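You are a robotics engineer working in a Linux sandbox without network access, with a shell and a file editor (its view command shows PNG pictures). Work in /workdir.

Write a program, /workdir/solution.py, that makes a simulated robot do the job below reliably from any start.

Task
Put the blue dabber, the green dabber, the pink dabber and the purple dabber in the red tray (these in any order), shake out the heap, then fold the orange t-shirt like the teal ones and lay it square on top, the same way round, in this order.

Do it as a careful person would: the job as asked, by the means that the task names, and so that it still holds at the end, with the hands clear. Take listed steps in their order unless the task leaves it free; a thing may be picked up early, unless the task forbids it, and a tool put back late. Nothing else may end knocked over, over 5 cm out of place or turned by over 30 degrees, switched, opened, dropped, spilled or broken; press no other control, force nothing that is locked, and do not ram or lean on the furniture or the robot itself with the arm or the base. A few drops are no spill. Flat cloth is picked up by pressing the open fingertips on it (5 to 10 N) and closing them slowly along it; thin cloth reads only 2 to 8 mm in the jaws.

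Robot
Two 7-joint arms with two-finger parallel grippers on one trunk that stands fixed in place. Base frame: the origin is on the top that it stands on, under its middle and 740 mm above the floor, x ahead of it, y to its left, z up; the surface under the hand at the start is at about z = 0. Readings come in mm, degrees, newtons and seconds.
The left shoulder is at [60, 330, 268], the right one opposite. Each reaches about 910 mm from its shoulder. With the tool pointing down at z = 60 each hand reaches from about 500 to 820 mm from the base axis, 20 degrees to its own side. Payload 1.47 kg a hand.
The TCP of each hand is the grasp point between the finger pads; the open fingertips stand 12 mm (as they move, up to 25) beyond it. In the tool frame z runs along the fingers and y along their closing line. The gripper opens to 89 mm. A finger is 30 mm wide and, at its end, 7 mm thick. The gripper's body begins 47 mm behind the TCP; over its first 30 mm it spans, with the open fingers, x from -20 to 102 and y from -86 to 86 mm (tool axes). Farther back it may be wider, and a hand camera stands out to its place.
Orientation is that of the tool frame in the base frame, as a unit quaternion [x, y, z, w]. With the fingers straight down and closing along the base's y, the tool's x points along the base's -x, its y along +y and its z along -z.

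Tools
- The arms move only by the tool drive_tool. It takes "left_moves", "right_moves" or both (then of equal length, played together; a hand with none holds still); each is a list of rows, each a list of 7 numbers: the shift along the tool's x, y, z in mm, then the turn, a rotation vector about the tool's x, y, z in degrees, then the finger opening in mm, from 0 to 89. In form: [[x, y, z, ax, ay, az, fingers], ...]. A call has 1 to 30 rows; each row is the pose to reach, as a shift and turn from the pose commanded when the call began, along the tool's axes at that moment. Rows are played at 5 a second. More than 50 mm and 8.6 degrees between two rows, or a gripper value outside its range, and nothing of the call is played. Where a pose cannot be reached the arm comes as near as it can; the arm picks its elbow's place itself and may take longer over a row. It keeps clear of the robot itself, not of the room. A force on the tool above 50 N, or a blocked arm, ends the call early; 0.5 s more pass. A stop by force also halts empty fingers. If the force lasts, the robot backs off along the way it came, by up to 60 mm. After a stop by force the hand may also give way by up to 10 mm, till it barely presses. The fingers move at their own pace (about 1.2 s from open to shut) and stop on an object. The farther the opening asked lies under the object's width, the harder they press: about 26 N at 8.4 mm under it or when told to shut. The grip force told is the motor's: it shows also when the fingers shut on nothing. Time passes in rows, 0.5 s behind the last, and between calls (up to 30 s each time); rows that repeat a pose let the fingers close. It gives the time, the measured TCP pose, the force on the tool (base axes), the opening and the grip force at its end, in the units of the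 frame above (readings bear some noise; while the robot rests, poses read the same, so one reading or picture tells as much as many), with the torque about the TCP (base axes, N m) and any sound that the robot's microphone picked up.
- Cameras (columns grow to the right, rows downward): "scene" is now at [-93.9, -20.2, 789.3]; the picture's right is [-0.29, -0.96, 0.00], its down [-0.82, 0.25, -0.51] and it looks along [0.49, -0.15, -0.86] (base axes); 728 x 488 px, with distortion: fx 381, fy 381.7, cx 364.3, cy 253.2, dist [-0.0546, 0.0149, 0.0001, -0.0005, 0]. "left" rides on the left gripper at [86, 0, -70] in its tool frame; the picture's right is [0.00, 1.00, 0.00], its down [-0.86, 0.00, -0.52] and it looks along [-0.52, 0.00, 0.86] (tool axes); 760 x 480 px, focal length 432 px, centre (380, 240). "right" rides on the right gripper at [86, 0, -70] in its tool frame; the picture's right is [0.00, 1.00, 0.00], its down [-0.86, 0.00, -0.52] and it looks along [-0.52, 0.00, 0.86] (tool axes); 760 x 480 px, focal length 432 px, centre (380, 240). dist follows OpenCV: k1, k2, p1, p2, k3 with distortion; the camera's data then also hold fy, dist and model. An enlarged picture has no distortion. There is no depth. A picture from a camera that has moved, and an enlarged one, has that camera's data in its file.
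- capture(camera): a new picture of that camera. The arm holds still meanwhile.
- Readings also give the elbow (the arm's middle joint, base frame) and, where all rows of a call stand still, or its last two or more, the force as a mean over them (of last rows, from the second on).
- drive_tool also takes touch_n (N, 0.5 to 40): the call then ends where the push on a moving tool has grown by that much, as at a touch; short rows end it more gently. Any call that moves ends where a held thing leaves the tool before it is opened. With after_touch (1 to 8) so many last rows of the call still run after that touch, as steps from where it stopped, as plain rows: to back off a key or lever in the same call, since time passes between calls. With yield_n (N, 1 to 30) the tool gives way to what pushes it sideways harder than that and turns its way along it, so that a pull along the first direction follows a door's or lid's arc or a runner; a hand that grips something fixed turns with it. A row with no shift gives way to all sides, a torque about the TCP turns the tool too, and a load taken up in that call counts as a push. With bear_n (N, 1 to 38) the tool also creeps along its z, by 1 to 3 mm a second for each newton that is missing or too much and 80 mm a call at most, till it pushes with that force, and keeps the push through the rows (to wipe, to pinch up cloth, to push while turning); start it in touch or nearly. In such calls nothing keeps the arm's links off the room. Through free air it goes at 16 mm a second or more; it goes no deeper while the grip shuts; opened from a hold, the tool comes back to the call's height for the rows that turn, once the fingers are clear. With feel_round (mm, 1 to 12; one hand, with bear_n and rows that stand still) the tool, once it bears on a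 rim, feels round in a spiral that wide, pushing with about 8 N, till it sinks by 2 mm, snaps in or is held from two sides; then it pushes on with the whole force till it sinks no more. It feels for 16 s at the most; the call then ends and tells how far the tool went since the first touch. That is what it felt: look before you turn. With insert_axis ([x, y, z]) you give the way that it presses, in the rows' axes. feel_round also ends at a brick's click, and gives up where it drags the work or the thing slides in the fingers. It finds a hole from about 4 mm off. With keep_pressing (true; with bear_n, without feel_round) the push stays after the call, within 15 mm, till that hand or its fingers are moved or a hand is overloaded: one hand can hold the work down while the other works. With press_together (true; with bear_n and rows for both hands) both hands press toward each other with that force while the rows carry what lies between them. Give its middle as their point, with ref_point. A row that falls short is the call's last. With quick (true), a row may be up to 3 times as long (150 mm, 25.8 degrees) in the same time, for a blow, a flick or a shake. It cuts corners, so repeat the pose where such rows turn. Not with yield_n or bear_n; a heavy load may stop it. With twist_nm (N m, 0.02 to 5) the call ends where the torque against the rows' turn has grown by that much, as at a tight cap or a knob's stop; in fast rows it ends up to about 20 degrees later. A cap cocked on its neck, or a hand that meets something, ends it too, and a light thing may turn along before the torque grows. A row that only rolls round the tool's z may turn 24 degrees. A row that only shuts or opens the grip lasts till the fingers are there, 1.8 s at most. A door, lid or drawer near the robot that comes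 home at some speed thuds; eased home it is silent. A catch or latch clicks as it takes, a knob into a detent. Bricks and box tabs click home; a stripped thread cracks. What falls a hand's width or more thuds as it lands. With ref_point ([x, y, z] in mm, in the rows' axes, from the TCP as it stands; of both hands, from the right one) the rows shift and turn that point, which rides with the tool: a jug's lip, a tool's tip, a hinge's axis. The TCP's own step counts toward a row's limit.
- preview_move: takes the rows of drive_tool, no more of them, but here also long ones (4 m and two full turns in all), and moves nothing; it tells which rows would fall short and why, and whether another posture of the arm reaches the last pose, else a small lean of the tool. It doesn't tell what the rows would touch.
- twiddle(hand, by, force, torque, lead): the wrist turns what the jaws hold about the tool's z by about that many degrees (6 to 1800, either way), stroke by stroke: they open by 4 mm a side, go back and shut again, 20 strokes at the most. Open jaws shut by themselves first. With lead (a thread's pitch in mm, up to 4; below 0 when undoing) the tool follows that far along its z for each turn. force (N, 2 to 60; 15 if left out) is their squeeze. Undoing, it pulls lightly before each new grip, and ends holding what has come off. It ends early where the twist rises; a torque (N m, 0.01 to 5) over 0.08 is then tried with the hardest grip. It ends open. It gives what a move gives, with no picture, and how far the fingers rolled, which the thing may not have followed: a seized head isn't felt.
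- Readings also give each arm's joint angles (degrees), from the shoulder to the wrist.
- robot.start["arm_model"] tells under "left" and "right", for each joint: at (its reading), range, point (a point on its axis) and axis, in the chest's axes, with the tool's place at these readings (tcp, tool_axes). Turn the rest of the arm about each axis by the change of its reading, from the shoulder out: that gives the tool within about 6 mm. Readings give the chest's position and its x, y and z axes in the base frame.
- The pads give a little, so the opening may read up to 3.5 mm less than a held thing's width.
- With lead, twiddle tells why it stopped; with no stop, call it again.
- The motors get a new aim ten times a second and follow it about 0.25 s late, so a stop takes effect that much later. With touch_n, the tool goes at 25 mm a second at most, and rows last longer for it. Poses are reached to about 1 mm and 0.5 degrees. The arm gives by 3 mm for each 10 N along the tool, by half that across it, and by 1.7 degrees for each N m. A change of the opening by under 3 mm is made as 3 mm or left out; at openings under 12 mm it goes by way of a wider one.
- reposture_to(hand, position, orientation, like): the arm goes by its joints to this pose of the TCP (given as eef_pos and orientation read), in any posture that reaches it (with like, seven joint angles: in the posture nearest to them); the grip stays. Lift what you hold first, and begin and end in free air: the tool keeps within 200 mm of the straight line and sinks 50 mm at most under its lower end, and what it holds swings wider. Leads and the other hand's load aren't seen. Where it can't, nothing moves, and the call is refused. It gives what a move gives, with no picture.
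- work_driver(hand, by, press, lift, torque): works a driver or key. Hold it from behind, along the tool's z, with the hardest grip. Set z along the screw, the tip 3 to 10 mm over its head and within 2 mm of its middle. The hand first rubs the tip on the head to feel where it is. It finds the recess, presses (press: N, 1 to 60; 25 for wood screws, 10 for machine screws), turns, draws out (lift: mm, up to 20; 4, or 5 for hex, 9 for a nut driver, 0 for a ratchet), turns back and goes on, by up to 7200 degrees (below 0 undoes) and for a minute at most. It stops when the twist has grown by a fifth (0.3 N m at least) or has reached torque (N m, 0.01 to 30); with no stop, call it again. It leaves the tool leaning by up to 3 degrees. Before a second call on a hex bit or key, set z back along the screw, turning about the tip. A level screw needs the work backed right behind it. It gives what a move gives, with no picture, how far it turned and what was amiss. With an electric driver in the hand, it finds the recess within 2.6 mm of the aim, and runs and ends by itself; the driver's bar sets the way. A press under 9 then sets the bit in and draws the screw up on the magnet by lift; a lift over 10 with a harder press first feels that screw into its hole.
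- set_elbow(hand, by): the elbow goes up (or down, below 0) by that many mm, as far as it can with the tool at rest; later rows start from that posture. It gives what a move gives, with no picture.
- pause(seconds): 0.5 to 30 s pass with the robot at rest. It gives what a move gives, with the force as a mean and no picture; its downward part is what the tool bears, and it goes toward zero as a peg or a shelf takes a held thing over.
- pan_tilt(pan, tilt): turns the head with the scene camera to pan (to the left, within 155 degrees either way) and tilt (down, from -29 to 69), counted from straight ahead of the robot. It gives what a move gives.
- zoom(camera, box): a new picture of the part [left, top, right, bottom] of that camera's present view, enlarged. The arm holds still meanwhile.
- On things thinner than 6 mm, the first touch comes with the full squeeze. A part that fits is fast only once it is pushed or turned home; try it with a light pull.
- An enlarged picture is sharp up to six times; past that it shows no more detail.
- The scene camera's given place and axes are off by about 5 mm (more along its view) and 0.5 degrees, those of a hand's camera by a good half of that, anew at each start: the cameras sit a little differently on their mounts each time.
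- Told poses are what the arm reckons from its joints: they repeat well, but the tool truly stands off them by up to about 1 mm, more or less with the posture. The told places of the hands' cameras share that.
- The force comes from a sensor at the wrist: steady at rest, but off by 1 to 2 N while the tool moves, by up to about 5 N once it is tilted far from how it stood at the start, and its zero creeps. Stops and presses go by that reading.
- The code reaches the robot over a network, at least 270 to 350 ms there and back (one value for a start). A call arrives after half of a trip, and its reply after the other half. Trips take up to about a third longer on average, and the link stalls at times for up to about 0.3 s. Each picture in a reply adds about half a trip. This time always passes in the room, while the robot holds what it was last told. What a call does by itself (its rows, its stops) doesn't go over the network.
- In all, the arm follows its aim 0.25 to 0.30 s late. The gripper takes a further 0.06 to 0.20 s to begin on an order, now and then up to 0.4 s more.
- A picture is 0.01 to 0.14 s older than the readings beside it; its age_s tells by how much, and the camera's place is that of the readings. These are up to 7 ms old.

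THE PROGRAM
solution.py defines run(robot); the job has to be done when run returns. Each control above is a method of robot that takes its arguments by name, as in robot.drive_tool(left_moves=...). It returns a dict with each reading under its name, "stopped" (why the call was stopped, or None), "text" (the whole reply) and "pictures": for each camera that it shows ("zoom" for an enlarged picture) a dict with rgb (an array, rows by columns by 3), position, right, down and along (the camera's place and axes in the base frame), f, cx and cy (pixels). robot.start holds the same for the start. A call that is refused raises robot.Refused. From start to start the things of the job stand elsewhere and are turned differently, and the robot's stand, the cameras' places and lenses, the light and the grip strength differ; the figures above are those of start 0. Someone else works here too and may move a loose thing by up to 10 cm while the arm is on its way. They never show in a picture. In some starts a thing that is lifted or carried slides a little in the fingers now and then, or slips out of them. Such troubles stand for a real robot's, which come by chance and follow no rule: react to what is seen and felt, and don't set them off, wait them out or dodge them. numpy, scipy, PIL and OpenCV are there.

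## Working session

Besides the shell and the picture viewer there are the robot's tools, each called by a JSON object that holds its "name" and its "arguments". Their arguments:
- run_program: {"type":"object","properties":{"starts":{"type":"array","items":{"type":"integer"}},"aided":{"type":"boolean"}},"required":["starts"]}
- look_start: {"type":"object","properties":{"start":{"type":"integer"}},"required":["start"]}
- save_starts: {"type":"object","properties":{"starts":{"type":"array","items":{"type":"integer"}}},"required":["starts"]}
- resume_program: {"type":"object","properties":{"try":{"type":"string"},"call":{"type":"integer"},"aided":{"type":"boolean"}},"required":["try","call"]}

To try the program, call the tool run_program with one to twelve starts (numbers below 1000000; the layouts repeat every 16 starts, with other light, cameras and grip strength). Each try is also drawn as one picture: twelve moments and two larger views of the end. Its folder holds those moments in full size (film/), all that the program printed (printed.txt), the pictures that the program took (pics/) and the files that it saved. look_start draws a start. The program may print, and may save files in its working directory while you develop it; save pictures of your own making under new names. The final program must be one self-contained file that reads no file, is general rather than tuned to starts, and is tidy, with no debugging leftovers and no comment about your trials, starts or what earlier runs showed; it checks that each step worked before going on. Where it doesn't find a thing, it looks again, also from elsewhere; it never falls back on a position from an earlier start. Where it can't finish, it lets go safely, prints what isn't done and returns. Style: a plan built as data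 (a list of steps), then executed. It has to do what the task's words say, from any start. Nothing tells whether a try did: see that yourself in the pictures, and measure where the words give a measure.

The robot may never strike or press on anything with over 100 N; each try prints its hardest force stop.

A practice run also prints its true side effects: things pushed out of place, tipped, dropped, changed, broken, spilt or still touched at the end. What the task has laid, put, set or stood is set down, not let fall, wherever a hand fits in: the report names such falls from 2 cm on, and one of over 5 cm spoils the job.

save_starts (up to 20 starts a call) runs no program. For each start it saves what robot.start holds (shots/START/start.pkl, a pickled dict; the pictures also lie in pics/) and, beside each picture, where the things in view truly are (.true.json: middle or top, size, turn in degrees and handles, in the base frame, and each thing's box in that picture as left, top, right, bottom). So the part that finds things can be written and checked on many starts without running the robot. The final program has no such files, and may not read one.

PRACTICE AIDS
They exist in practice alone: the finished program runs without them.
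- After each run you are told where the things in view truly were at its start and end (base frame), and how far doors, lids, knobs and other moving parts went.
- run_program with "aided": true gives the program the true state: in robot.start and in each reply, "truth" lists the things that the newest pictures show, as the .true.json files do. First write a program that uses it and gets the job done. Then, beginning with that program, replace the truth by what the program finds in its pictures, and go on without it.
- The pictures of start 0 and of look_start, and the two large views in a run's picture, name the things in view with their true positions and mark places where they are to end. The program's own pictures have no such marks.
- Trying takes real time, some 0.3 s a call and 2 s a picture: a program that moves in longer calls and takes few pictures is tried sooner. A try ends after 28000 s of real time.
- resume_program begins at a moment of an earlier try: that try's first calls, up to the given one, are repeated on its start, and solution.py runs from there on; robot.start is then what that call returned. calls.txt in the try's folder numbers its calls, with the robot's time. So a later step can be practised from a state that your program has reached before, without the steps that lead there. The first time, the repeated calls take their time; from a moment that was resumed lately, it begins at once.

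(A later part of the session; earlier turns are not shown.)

```bash
cd /workdir; cat src/3_eyes.py src/4_survey.py src/5_dabbers.py
```

```text
# ------------------------------------------------------------------------------------------- cameras

HEAD_TILT = 62.0
HUES = {"red": (-6, 11, 0.42), "green": (82, 140, 0.28), "teal": (143, 191, 0.27), "blue": (192, 228, 0.30),
        "purple": (-115, -42, 0.22), "pink": (-41, -3, 0.20)}      # lowest hue, highest hue, least saturation


def disc(radius):
    return cv2.getStructuringElement(cv2.MORPH_ELLIPSE, (2 * radius + 1, 2 * radius + 1))


def morph(mask, operation, radius):
    return cv2.morphologyEx(mask.astype(np.uint8), operation, disc(radius)) > 0


def blobs(mask, least=1):
    """The connected parts of a mask with at least that many pixels, the largest first."""
    labels, _ = ndimage.label(mask)
    areas = np.bincount(labels.ravel())[1:]
    return [labels == i + 1 for i in np.argsort(-areas)[:12] if areas[i] >= least]


class Colours:
    """Colour classes of an image."""

    def __init__(self, rgb):
        self.rgb = rgb
        hsv = cv2.cvtColor(cv2.GaussianBlur(rgb.astype(np.float32) / 255, (0, 0), 0.8), cv2.COLOR_RGB2HSV)
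        self.hue, self.saturation, self.value = (hsv[..., 0] + 120) % 360 - 120, hsv[..., 1], hsv[..., 2]
        self.glare = self.value > 0.975     # with its strongest channel cut off, a colour pales and shifts in hue

    def band(self, low, high, saturation):
        return (self.hue >= low) & (self.hue <= high) & (self.saturation >= saturation) & (self.value > 0.14)

    def usual(self, mask, *otherwise):
        """The median hue, saturation and value of a class; the given ones where too little of it shows."""
        if mask.sum() < 500:
            return otherwise
        return [np.median(channel[mask]) for channel in (self.hue, self.saturation, self.value)]

    def wood(self):
        return self.usual(self.band(23, 62, 0.15) & (self.saturation < 0.5) & (self.value > 0.4) & ~self.glare, 38, 0.35, 0.85)

    def orange(self):
        """Cloth and wood are near in hue, so the line is drawn between the two as this picture shows them.

        Both are more saturated in the shade. In glare their colours overlap, and the picture's edges decide.
        """
        wood_hue, wood_saturation, _ = self.wood()
        hue, _, value = self.usual(self.band(11, min(27, wood_hue - 8), wood_saturation + 0.12), 18, 0.65, 0.8)
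        sure = self.band(max(9.5, hue - 10), hue + min(0.33 * (wood_hue - hue), 8),
                         np.interp(self.value / value, (0.7, 1, 1.1), (0.56, 0.42, 0.36)))
        possible = sure | self.glare & self.band(hue, 45, 0.3)
        seeds = np.select([morph(sure, cv2.MORPH_ERODE, 4), ~possible], [1, 2]).astype(np.int32)
        flooded = cv2.watershed(cv2.GaussianBlur(self.rgb, (0, 0), 1.2), seeds) == 1
        return np.where(self.glare, flooded, sure)

    def named(self, colour):
        low, high, saturation = HUES[colour]
        if colour in ("red", "pink"):
            border = self.usual(self.band(-6, 11, 0.55), 3)[0] - 7
            low, high = (border, high) if colour == "red" else (low, border)
        if colour == "blue":
            low, saturation = np.where(self.glare, 177, low), np.where(self.glare, 0.17, saturation)
        return morph(self.band(low, high, saturation), cv2.MORPH_OPEN, 1)

    def print_yellow(self):
        return self.band(31, 62, 0.55)

    def print_blue(self):
        """In the shade the blue of the shirts' print is nearly grey."""
        return (self.rgb[..., 2] > 0.95 * self.rgb[..., :2].max(-1)) & (self.value > 0.2)

    def black(self):
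        return (self.value < 0.42 * np.percentile(self.value, 75)) & ~self.band(*HUES["teal"])


class View(Colours):
    """A picture with its camera; fix is a small turn (radians) and shift that correct the camera's place."""

    def __init__(self, picture, fix=(0.0,) * 6):
        super().__init__(picture["rgb"])
        self.picture = picture
        self.focal = np.array([picture["f"], picture.get("fy", picture["f"])])
        self.centre = np.array([picture["cx"], picture["cy"]]) - 0.5
        self.radial = np.asarray(picture.get("dist", (0, 0)))[:2]
        self.correct(fix)

    def correct(self, fix):
        self.position = np.asarray(self.picture["position"]) + fix[3:]
        self.axes = Rotation.from_rotvec(fix[:3]).apply([self.picture[key] for key in ("right", "down", "along")])

    def stretch(self, flat):
        square = np.minimum((flat ** 2).sum(-1, keepdims=True), 4)
        return 1 + self.radial[0] * square + self.radial[1] * square ** 2

    def pixels(self, points):
        seen = (np.asarray(points, float) - self.position) @ self.axes.T
        flat = seen[..., :2] / np.maximum(seen[..., 2:], 10)
        return self.centre + self.focal * flat * self.stretch(flat)

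    def on_plane(self, pixels, z):
        """Where the rays of pixels meet the level z."""
        flat = bent = (np.asarray(pixels, float) - self.centre) / self.focal
        for _ in range(4):
            flat = bent / self.stretch(flat)
        rays = at_height(flat, 1) @ self.axes
        return (self.position + rays * (z - self.position[2]) / np.minimum(rays[..., 2:], -1e-3))[..., :2]

    def middle(self, mask, z):
        return self.on_plane(np.argwhere(mask).mean(0)[::-1], z)

    def silhouette(self, parts):
        """The pixels covered by a body made of convex parts."""
        image = np.zeros(self.hue.shape, np.uint8)
        for points in parts:
            hull = cv2.convexHull(np.round(self.pixels(points) * 8).astype(np.int32))
            cv2.fillConvexPoly(image, hull, 1, shift=3)
        return image > 0


class Map(Colours):
    """A view laid out on the level z as seen from above, one pixel to the mm, between two corners."""

    def __init__(self, view, z, low, high):
        self.low, self.high, self.z, self.eye = low, np.round(high), z, view.position
        rows, columns = np.round(self.high - low).astype(int)
        grid = self.places(np.stack(np.mgrid[:rows, :columns], -1))
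        source = view.pixels(at_height(grid, z)).astype(np.float32)
        super().__init__(cv2.remap(view.rgb, source[..., 0], source[..., 1], cv2.INTER_LINEAR))

    def places(self, cells):
        return self.high - cells

    def points(self, mask):
        return self.places(np.argwhere(mask))

    def raised(self, points, z):
        """Where things that show at these points stand if they are on the level z instead."""
        return self.eye[:2] + (points - self.eye[:2]) * (self.eye[2] - z) / (self.eye[2] - self.z)

    def sample(self, image, points):
        cells = np.moveaxis(self.high - np.asarray(points, float), -1, 0)
        return ndimage.map_coordinates(image.astype(np.float32, copy=False), cells, order=1)

    def outline(self, mask):
        contours, _ = cv2.findContours(mask.astype(np.uint8), cv2.RETR_EXTERNAL, cv2.CHAIN_APPROX_NONE)
        return self.places(max(contours, key=len)[:, 0, ::-1])


class Eyes:
    def __init__(self, robot):
        self.robot = robot
        self.fix = np.zeros(6)
        self.pan = self.whole = None

    def hand(self, hand):
        return View(self.robot.capture(camera=hand)["pictures"][hand])

    def scene(self):
        self.whole = View(self.robot.capture(camera="scene")["pictures"]["scene"], self.fix)
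        return self.whole

    def face(self, pan):
        if pan != self.pan:
            self.robot.pan_tilt(pan=pan, tilt=HEAD_TILT)
            self.pan = pan
            self.scene()

    def zoom(self, low, high, z=0.0):
        """An enlarged scene picture of the rectangle between two corners."""
        corners = self.whole.pixels(at_height(list(product(*zip(low, high))), z))
        size = np.array(self.whole.hue.shape[::-1])
        half = size * min((np.ptp(corners, axis=0) / size).max(), 1) / 2
        middle = np.clip((corners.min(0) + corners.max(0)) / 2, half, size - half)
        box = [int(round(v)) for v in (*(middle - half), *(middle + half))]
        return View(self.robot.zoom(camera="scene", box=box)["pictures"]["zoom"], self.fix)

    def map(self, low, high, z):
        return Map(self.zoom(low, high, z), z, low, high)


def climb(score, start, steps, halvings=4):
    """A pattern search for the highest score near start; gives the values and their score."""
    values, steps = np.array(start, float), np.array(steps, float)
    best = score(values)
    for _ in range(halvings):
        for _ in range(40):
            before = best
            for step in (*np.diag(steps), *np.diag(-steps)):
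                value = score(values + step)
                if value > best:
                    values, best = values + step, value
            if best == before:
                break
        steps /= 2
    return values, best


def bounding_box(points, heading, trim=0.5, height=0.0):
    """The tightest box round points that is turned by at most 45 degrees from heading."""
    points = points[::max(1, len(points) // 6000)]

    def limits(angle):
        return np.percentile(Frame(np.zeros(2), angle).local(points), [trim, 100 - trim], axis=0)

    for spread, step in ((45, 3), (3, 0.25)):
        heading = min(heading + np.arange(-spread, spread, step), key=lambda a: np.ptp(limits(a), axis=0).prod())
    span = limits(heading)
    return Box(Frame(np.zeros(2), heading).world(span.mean(0)), heading, np.ptp(span, axis=0), height)


# -------------------------------------------------------------------------------------------- survey

TABLE_DEPTH = 850.0
FOLDED_SIZE = np.array([229.0, 189.0])
PILE_HEIGHT, PILE_TOP = 42.0, 33.0      # at its collar end, and at its print
PRINT_SLANT = 1.3                       # of the blue oval's outline against the shirt's edges
FOLD_BULGE = 8.0                        # a fold reaches this far beyond the edge that is seen from the near side


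class Job:
    """The robot and what has been found out so far."""

    def __init__(self, robot):
        self.arms, self.eyes = Arms(robot), Eyes(robot)
        self.far_edge = None
        self.tray = self.palette = self.pile = None
        self.stowed = {}        # colour: place of each dabber that is in the tray
        self.slipped = set()    # the dabbers that fell and have not been taken up again
        self.lifts = 0          # of the unfolded shirt
        self.let_go_at = []     # where the hands last let go of it
        self.tried = []         # the pairs of places where they have since tried to take it
        self.heading = 0.0      # of the flat shirt, from its hem to its collar


def table_edge(view, axis, span, across):
    """Where the wood ends along a base axis, searched outward over span: the sharpest fall in yellowness."""
    along = np.arange(*span, np.sign(span[1] - span[0]) * 2.0)
    grid = np.stack(np.meshgrid(along, np.arange(*across, 5.0), indexing="ij"), -1)
    source = view.pixels(at_height(grid[..., ::1 - 2 * axis], 0)).astype(np.float32)
    rgb = cv2.remap(view.rgb, source[..., 0], source[..., 1], cv2.INTER_LINEAR, borderMode=cv2.BORDER_REPLICATE)
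    yellowness = np.median(np.log((rgb[..., 1] + 5.0) / (rgb[..., 2] + 5.0)), axis=1)
    fall = -ndimage.gaussian_filter1d(yellowness, 3, order=1)
    if fall.max() < 0.008:
        raise Setback("the table's edge is not in view")
    return along[np.argmax(fall)]


def survey_room(job):
    """Finds the table's far edge, and the walls that stand at its back and left edges."""
    job.arms.park()
    job.eyes.face(0)
    view = job.eyes.scene()
    job.far_edge = table_edge(view, 0, (400, 850), (-400, 400))
    job.arms.back_wall = job.far_edge - TABLE_DEPTH
    job.arms.side_wall = table_edge(view, 1, (560, 950), (job.far_edge - 300, job.far_edge - 20))


def calibrate_scene_camera(job):
    """Corrects the scene camera's place by where it sees the near edge of the shut fingertips."""
    arms, eyes = job.arms, job.eyes
    eyes.fix = np.zeros(6)
    sightings = []
    for x, y in ((280, 130), (job.far_edge - 150, 130), (job.far_edge - 100, 170), (240, 110)):
        if len(sightings) >= 4:
            break
        above = {hand: Pose([x, y * SIDE[hand]], HOVER + 25, 180) for hand in HANDS}
        arms.move(above, above, above, shift=70)
        for hand in HANDS:
            state = arms.measured(hand, 0)
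            edge = state[:3] - tool_pose(state)[1].apply([FINGER_WIDTH / 2, 0, 0])
            view = eyes.zoom(edge[:2] - 60, edge[:2] + 60, edge[2])
            near = Map(view, edge[2], edge[:2] - 40, edge[:2] + 40)
            for fingers in blobs(morph(near.black(), cv2.MORPH_OPEN, 1), 250)[:1]:
                points = near.points(fingers)
                end = points[points[:, 0] < points[:, 0].min() + 3]
                seen = [end[:, 0].min() - 0.5, (end[:, 1].min() + end[:, 1].max()) / 2, edge[2]]
                if 8 <= np.ptp(end[:, 1]) <= 16:
                    sightings.append((view, view.pixels(seen), edge))

    def misses(fix):
        for view, *_ in sightings:
            view.correct(fix)
        return np.concatenate([view.on_plane(pixel, edge[2]) - edge[:2] for view, pixel, edge in sightings])

    if len(sightings) < 3:
        raise Setback("the scene camera does not see the fingertips")
    usual = np.array([0.01, 0.01, 0.01, 5, 5, 7])
    found = least_squares(lambda v: np.r_[misses(v * usual), v], np.zeros(6), loss="soft_l1", f_scale=2).x * usual
    note("calibration", misses(np.zeros(6)), misses(found), found / usual)  #DEV
    if np.median(np.abs(misses(found))) > 3:
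        raise Setback("the sightings of the fingertips disagree")
    eyes.fix = found
    survey_room(job)


def see_pile(job, middle):
    """The top shirt of the teal pile near a place, heading from collar to fold. Its print marks its middle line."""
    top = job.eyes.map(middle - 190, middle + 190, PILE_TOP)
    shirts = blobs(ndimage.binary_fill_holes(top.named("teal")), 20000)
    bluer = top.band(top.usual(top.named("teal"), 170)[0] + 20, 235, 0.2) | top.named("blue")
    water = blobs(bluer & shirts[0], 600) if shirts else None
    if not water:
        return None
    centre, _, heading = cv2.fitEllipse(cv2.convexHull(top.points(water[0]).astype(np.float32)))
    points = top.points(shirts[0])
    if (centre - points.mean(0)) @ unit(heading) < 0:
        heading += 180
    frame = Frame(np.array(centre), wrap(heading - PRINT_SLANT))
    local = frame.local(points)
    fold = local[np.abs(local[:, 1]) < 50, 0].max() + FOLD_BULGE
    note("pile", frame.world([fold - FOLDED_SIZE[0] / 2, 0]), frame.heading, fold)  #DEV
    return Box(frame.world([fold - FOLDED_SIZE[0] / 2, 0]), frame.heading, FOLDED_SIZE, PILE_HEIGHT)


def pile_is_covered(job):
    top = job.eyes.map(job.pile.origin - 150, job.pile.origin + 150, PILE_TOP)
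    return np.count_nonzero(job.pile.distance(top.points(top.orange())) < -15) > 1500


def pile_has_moved(job):
    """What hangs before the pile can only hide it, so it has moved if teal shows beside its place."""
    pile = job.pile
    view = job.eyes.zoom(pile.origin - 230, pile.origin + 230, PILE_TOP)
    place = view.silhouette([np.vstack([at_height(pile.corners(12), z) for z in (0, PILE_HEIGHT)])])
    beside = np.count_nonzero(morph(view.named("teal") & ~place, cv2.MORPH_OPEN, 2)) / np.count_nonzero(place)
    note("beside", round(100 * beside, 2))  #DEV
    return beside > 0.01


def find_pile(job):
    """While the orange shirt lies on the pile, the pile is taken to be where it was seen before."""
    if job.pile and pile_is_covered(job):
        return
    for look in (lambda: job.eyes.zoom((100, -100), (job.far_edge, job.arms.side_wall)), job.eyes.scene,
                 lambda: job.eyes.hand("left")):
        view = look()
        for teal in blobs(view.named("teal"), 1500)[:2]:
            pile = see_pile(job, view.middle(teal, PILE_TOP))
            if pile:
                job.pile = pile
                return
    raise Setback("the teal pile is nowhere to be seen")


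def find_palette(job):
    """The white palette, which the shirt has to stay clear of. Only a pale patch of its size counts."""
    table = job.eyes.map((200, -620), (job.far_edge - 12, -60), 6)
    for patch in blobs(morph(table.saturation < 0.5 * table.wood()[1], cv2.MORPH_OPEN, 4), 9000):
        box = bounding_box(table.points(patch), 0)
        if 110 < box.size.min() and box.size.max() < 185 and box.origin[0] > 290:
            job.palette = box
    note("palette", job.palette)  #DEV


def survey_things(job):
    job.arms.park()
    job.eyes.face(0)
    seek_tray(job)
    find_palette(job)
    find_pile(job)


# ------------------------------------------------------------------------------------------- dabbers

DABBERS = ("blue", "green", "pink", "purple")
DABBER_PARTS = ((16.5, 0, 20), (7.5, 20, 43), (10.0, 43, 53))       # radius, from, to along its axis
TRAY_SIZE, TRAY_RIM, TRAY_FLOOR = np.array([140.0, 160.0]), 30.0, 4.0
KNOB_GRIP_Z, LYING_GRIP_Z = 33.0, 10.0
DABBER_LEAN = -14.0     # lets the hand set a dabber upright close to its own shoulder


@dataclass
class Dabber:
    xy: np.ndarray      # the middle of its wide foot
    lying: float = None  # the heading from foot to knob if it has fallen over


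def dabber_body(xy, lying=None):
    ring = unit(np.arange(0, 360, 20)).T
    parts = [np.vstack([at_height(radius * ring, z) for z in ends]) for radius, *ends in DABBER_PARTS]
    if lying is None:
        return [part + [*xy, TRAY_FLOOR] for part in parts]
    turn = Rotation.from_euler("yz", [95, lying], degrees=True)
    return [turn.apply(part - [0, 0, 10]) + [*xy, 19] for part in parts]


def overlap(a, b):
    return np.count_nonzero(a & b) / max(np.count_nonzero(a | b), 1)


def find_dabber(job, view, colour, close=False):
    """The dabber of that colour in a view, or None. From close by it also tells how a fallen one lies."""
    mask = morph(view.named(colour), cv2.MORPH_CLOSE, 3)
    cloth = view.named("teal") | view.orange()
    best, found = 0.35, None
    for blob in blobs(mask, 40)[:4]:
        start = view.middle(blob, 26)
        around = morph(blob, cv2.MORPH_DILATE, 6) & ~morph(blob, cv2.MORPH_DILATE, 3)
        if not 0 < start[0] < job.far_edge + 10 or (colour == "blue" and cloth[around].mean() > 0.5):
            continue
        xy, score = climb(lambda v: overlap(view.silhouette(dabber_body(v)), blob), start, [4, 4])
        options = [(score + 0.06, Dabber(xy))]
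        if close and score < 0.8:
            for heading in range(0, 360, 60):
                v, fit = climb(lambda v: overlap(view.silhouette(dabber_body(v[:2], v[2])), blob),
                               [*(view.middle(blob, 18) - 9 * unit(heading)), heading], [4, 4, 16], 3)
                options.append((fit, Dabber(v[:2], v[2])))
        note("dabber", colour, [(round(s, 2), d) for s, d in options])  #DEV
        for score, dabber in options:
            if score > best:
                best, found = score, dabber
    return found


def seek_dabber(job, colour):
    """Looks over the table with the scene camera, then from several places with the hands' cameras."""
    for low, high in (((100, -620), (job.far_edge, -100)), ((60, -450), (job.far_edge, 450))):
        dabber = find_dabber(job, job.eyes.zoom(low, high), colour)
        if dabber:
            return dabber
    for hand, direction in (("right", 0), ("right", -35), ("right", 40), ("left", -40), ("left", 0)):
        job.arms.park([other for other in HANDS if other != hand])
        job.arms.travel(hand, Pose(SHOULDER[hand] + 420 * unit(direction), 280, 180 + direction, lean=10))
        dabber = find_dabber(job, job.eyes.hand(hand), colour)
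        if dabber:
            return dabber
    raise Setback(f"the {colour} dabber is nowhere to be seen")


def find_tray(view, expected=None):
    """Fits the tray to the red in a view; only bare wood counts against it, so it may be partly hidden."""
    red = blobs(morph(view.named("red"), cv2.MORPH_OPEN, 2), 800)
    if not red:
        return None
    wood = view.band(20, 62, 0.7 * view.wood()[1]) & ~view.black()
    evidence = np.any(red, axis=0) * 1.0 - wood - 0.1

    def score(v):
        box = Box(v[:2], v[2], TRAY_SIZE)
        rim = (box.corners(-12)[:, None] + 12 * unit(np.arange(0, 360, 30)).T).reshape(-1, 2)
        return evidence[view.silhouette([np.vstack([at_height(rim, 2), at_height(rim, TRAY_RIM)])])].sum()

    starts = [[*view.middle(red[0], 15), heading] for heading in (-45, 0, 45, 90)]
    if expected:
        starts = [[*expected.origin, expected.heading], [*starts[0][:2], expected.heading]]
    v, _ = max((climb(score, start, [8, 8, 8]) for start in starts), key=lambda result: result[1])
    note("tray", v)  #DEV
    return Box(v[:2], v[2], TRAY_SIZE, TRAY_RIM)


def seek_tray(job):
    job.tray = (find_tray(job.eyes.zoom((100, -620), (job.far_edge, -100)))
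                or find_tray(job.eyes.hand("right")) or find_tray(job.eyes.scene()))
    if not job.tray:
        raise Setback("the red tray is nowhere to be seen")


def free_slot(job, hand):
    """The free quarter of the tray that is nearest to the shoulder, or else the roomiest one."""
    slots = job.tray.world(list(product((-30, 30), (-36, 36))))
    room = [min([norm(slot - xy) for xy in job.stowed.values()] + [48]) for slot in slots]
    return max(zip(slots, room), key=lambda s: 100 * s[1] - norm(s[0] - SHOULDER[hand]))[0]


def pick_dabber(job, hand, colour, dabber):
    """Takes the dabber by its knob, or by its foot if it lies. Gives the pose of the grip."""
    arms = job.arms
    for _ in range(4):
        if dabber.lying is None:
            grip = Pose(dabber.xy, KNOB_GRIP_Z, 180 + bearing(hand, dabber.xy), 46, DABBER_LEAN)
        else:
            yaw = dabber.lying + easiest_half_turns(hand, [(dabber.xy, dabber.lying)])
            grip = Pose(dabber.xy, LYING_GRIP_Z, yaw, 56, 0)
        while arm_triangle(hand, at_height(grip.xy, HOVER), grip.lean)[1] > 630:
            grip.lean += 1
        above = Pose(grip.xy, HOVER - 10, grip.yaw, grip.opening, grip.lean)
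        if norm(arms.tip(hand) - at_height(above.xy, above.z)) < 20:
            break
        arms.travel(hand, above)
        dabber = find_dabber(job, job.eyes.hand(hand), colour, close=True)
        if not dabber:
            raise Setback(f"the {colour} dabber is no longer there")
    else:
        raise Setback(f"the {colour} dabber does not stay in place")
    arms.move(*[{hand: above}] * (1 + int(abs(arms.width(hand) - grip.opening) / 15)))
    if arms.move({hand: Pose(grip.xy, 62, grip.yaw, grip.opening, grip.lean)}) or arms.move({hand: grip}, touch_n=5):
        raise Setback(f"the fingers met something beside the {colour} dabber")
    grip.opening = 8 if dabber.lying is None else 20
    arms.move({hand: grip})
    if arms.width(hand) < grip.opening + 4:
        raise Setback(f"the fingers missed the {colour} dabber")
    return grip


def stow_dabber(job, colour):
    """Sets the dabber down in a free quarter of the tray. One that has fallen in is set down anew."""
    arms = job.arms
    job.stowed.pop(colour, None)
    arms.park()
    seek_tray(job)
    dabber = seek_dabber(job, colour)
    if job.tray.distance(dabber.xy) < -12 and colour not in job.slipped:
        job.stowed[colour] = dabber.xy
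        return
    job.slipped.discard(colour)
    hand = min(HANDS, key=lambda hand: max(norm(xy - SHOULDER[hand]) for xy in (dabber.xy, job.tray.origin)))
    grip = pick_dabber(job, hand, colour, dabber)
    rolled, carry_z = roll(hand, grip.xy, grip.yaw), grip.z + 72

    def holding(xy, z, opening=grip.opening):
        needed = arms.least_lean(hand, at_height(xy, z))
        lean = min(needed, grip.lean) if needed <= 0 else needed
        return {hand: Pose(xy, z, rolled + 180 + bearing(hand, xy), opening, lean)}

    way = [holding(grip.xy, carry_z)]
    for _ in range(3):
        slot = free_slot(job, hand)
        arms.move(*way, holding(slot, carry_z), shift=35)
        way, before = [], job.tray
        now = find_tray(job.eyes.hand(hand), before)
        if not now or norm(now.world(before.local(slot)) - slot) < 10:
            break
        job.tray, job.stowed = now, {name: now.world(before.local(xy)) for name, xy in job.stowed.items()}
    if arms.width(hand) < grip.opening + 3:
        job.slipped.add(colour)
        raise Setback(f"the {colour} dabber slipped out of the fingers")
    arms.move(holding(slot, grip.z + 20), shift=30)
    arms.move(holding(slot, grip.z - 5), shift=2.5, touch_n=2.5)
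    z, opening = arms.tip(hand)[2], arms.width(hand) + 18
    arms.move(holding(slot, z, opening))
    arms.move(holding(slot, 70, opening), holding(slot, HOVER, opening), shift=30)
    job.stowed[colour] = slot


def check_dabbers(job):
    """Looks at the tray again, and fetches any dabber that is not in it."""
    for _ in range(3):
        job.arms.park()
        seek_tray(job)
        view = job.eyes.zoom(job.tray.origin - 110, job.tray.origin + 110)
        places = {colour: (find_dabber(job, view, colour) or seek_dabber(job, colour)).xy for colour in DABBERS}
        job.stowed = {colour: xy for colour, xy in places.items() if job.tray.distance(xy) < -12}
        if len(job.stowed) == len(DABBERS):
            return
        for colour in set(DABBERS) - set(job.stowed):
            stow_dabber(job, colour)
    raise Setback("not all dabbers are in the tray")
```

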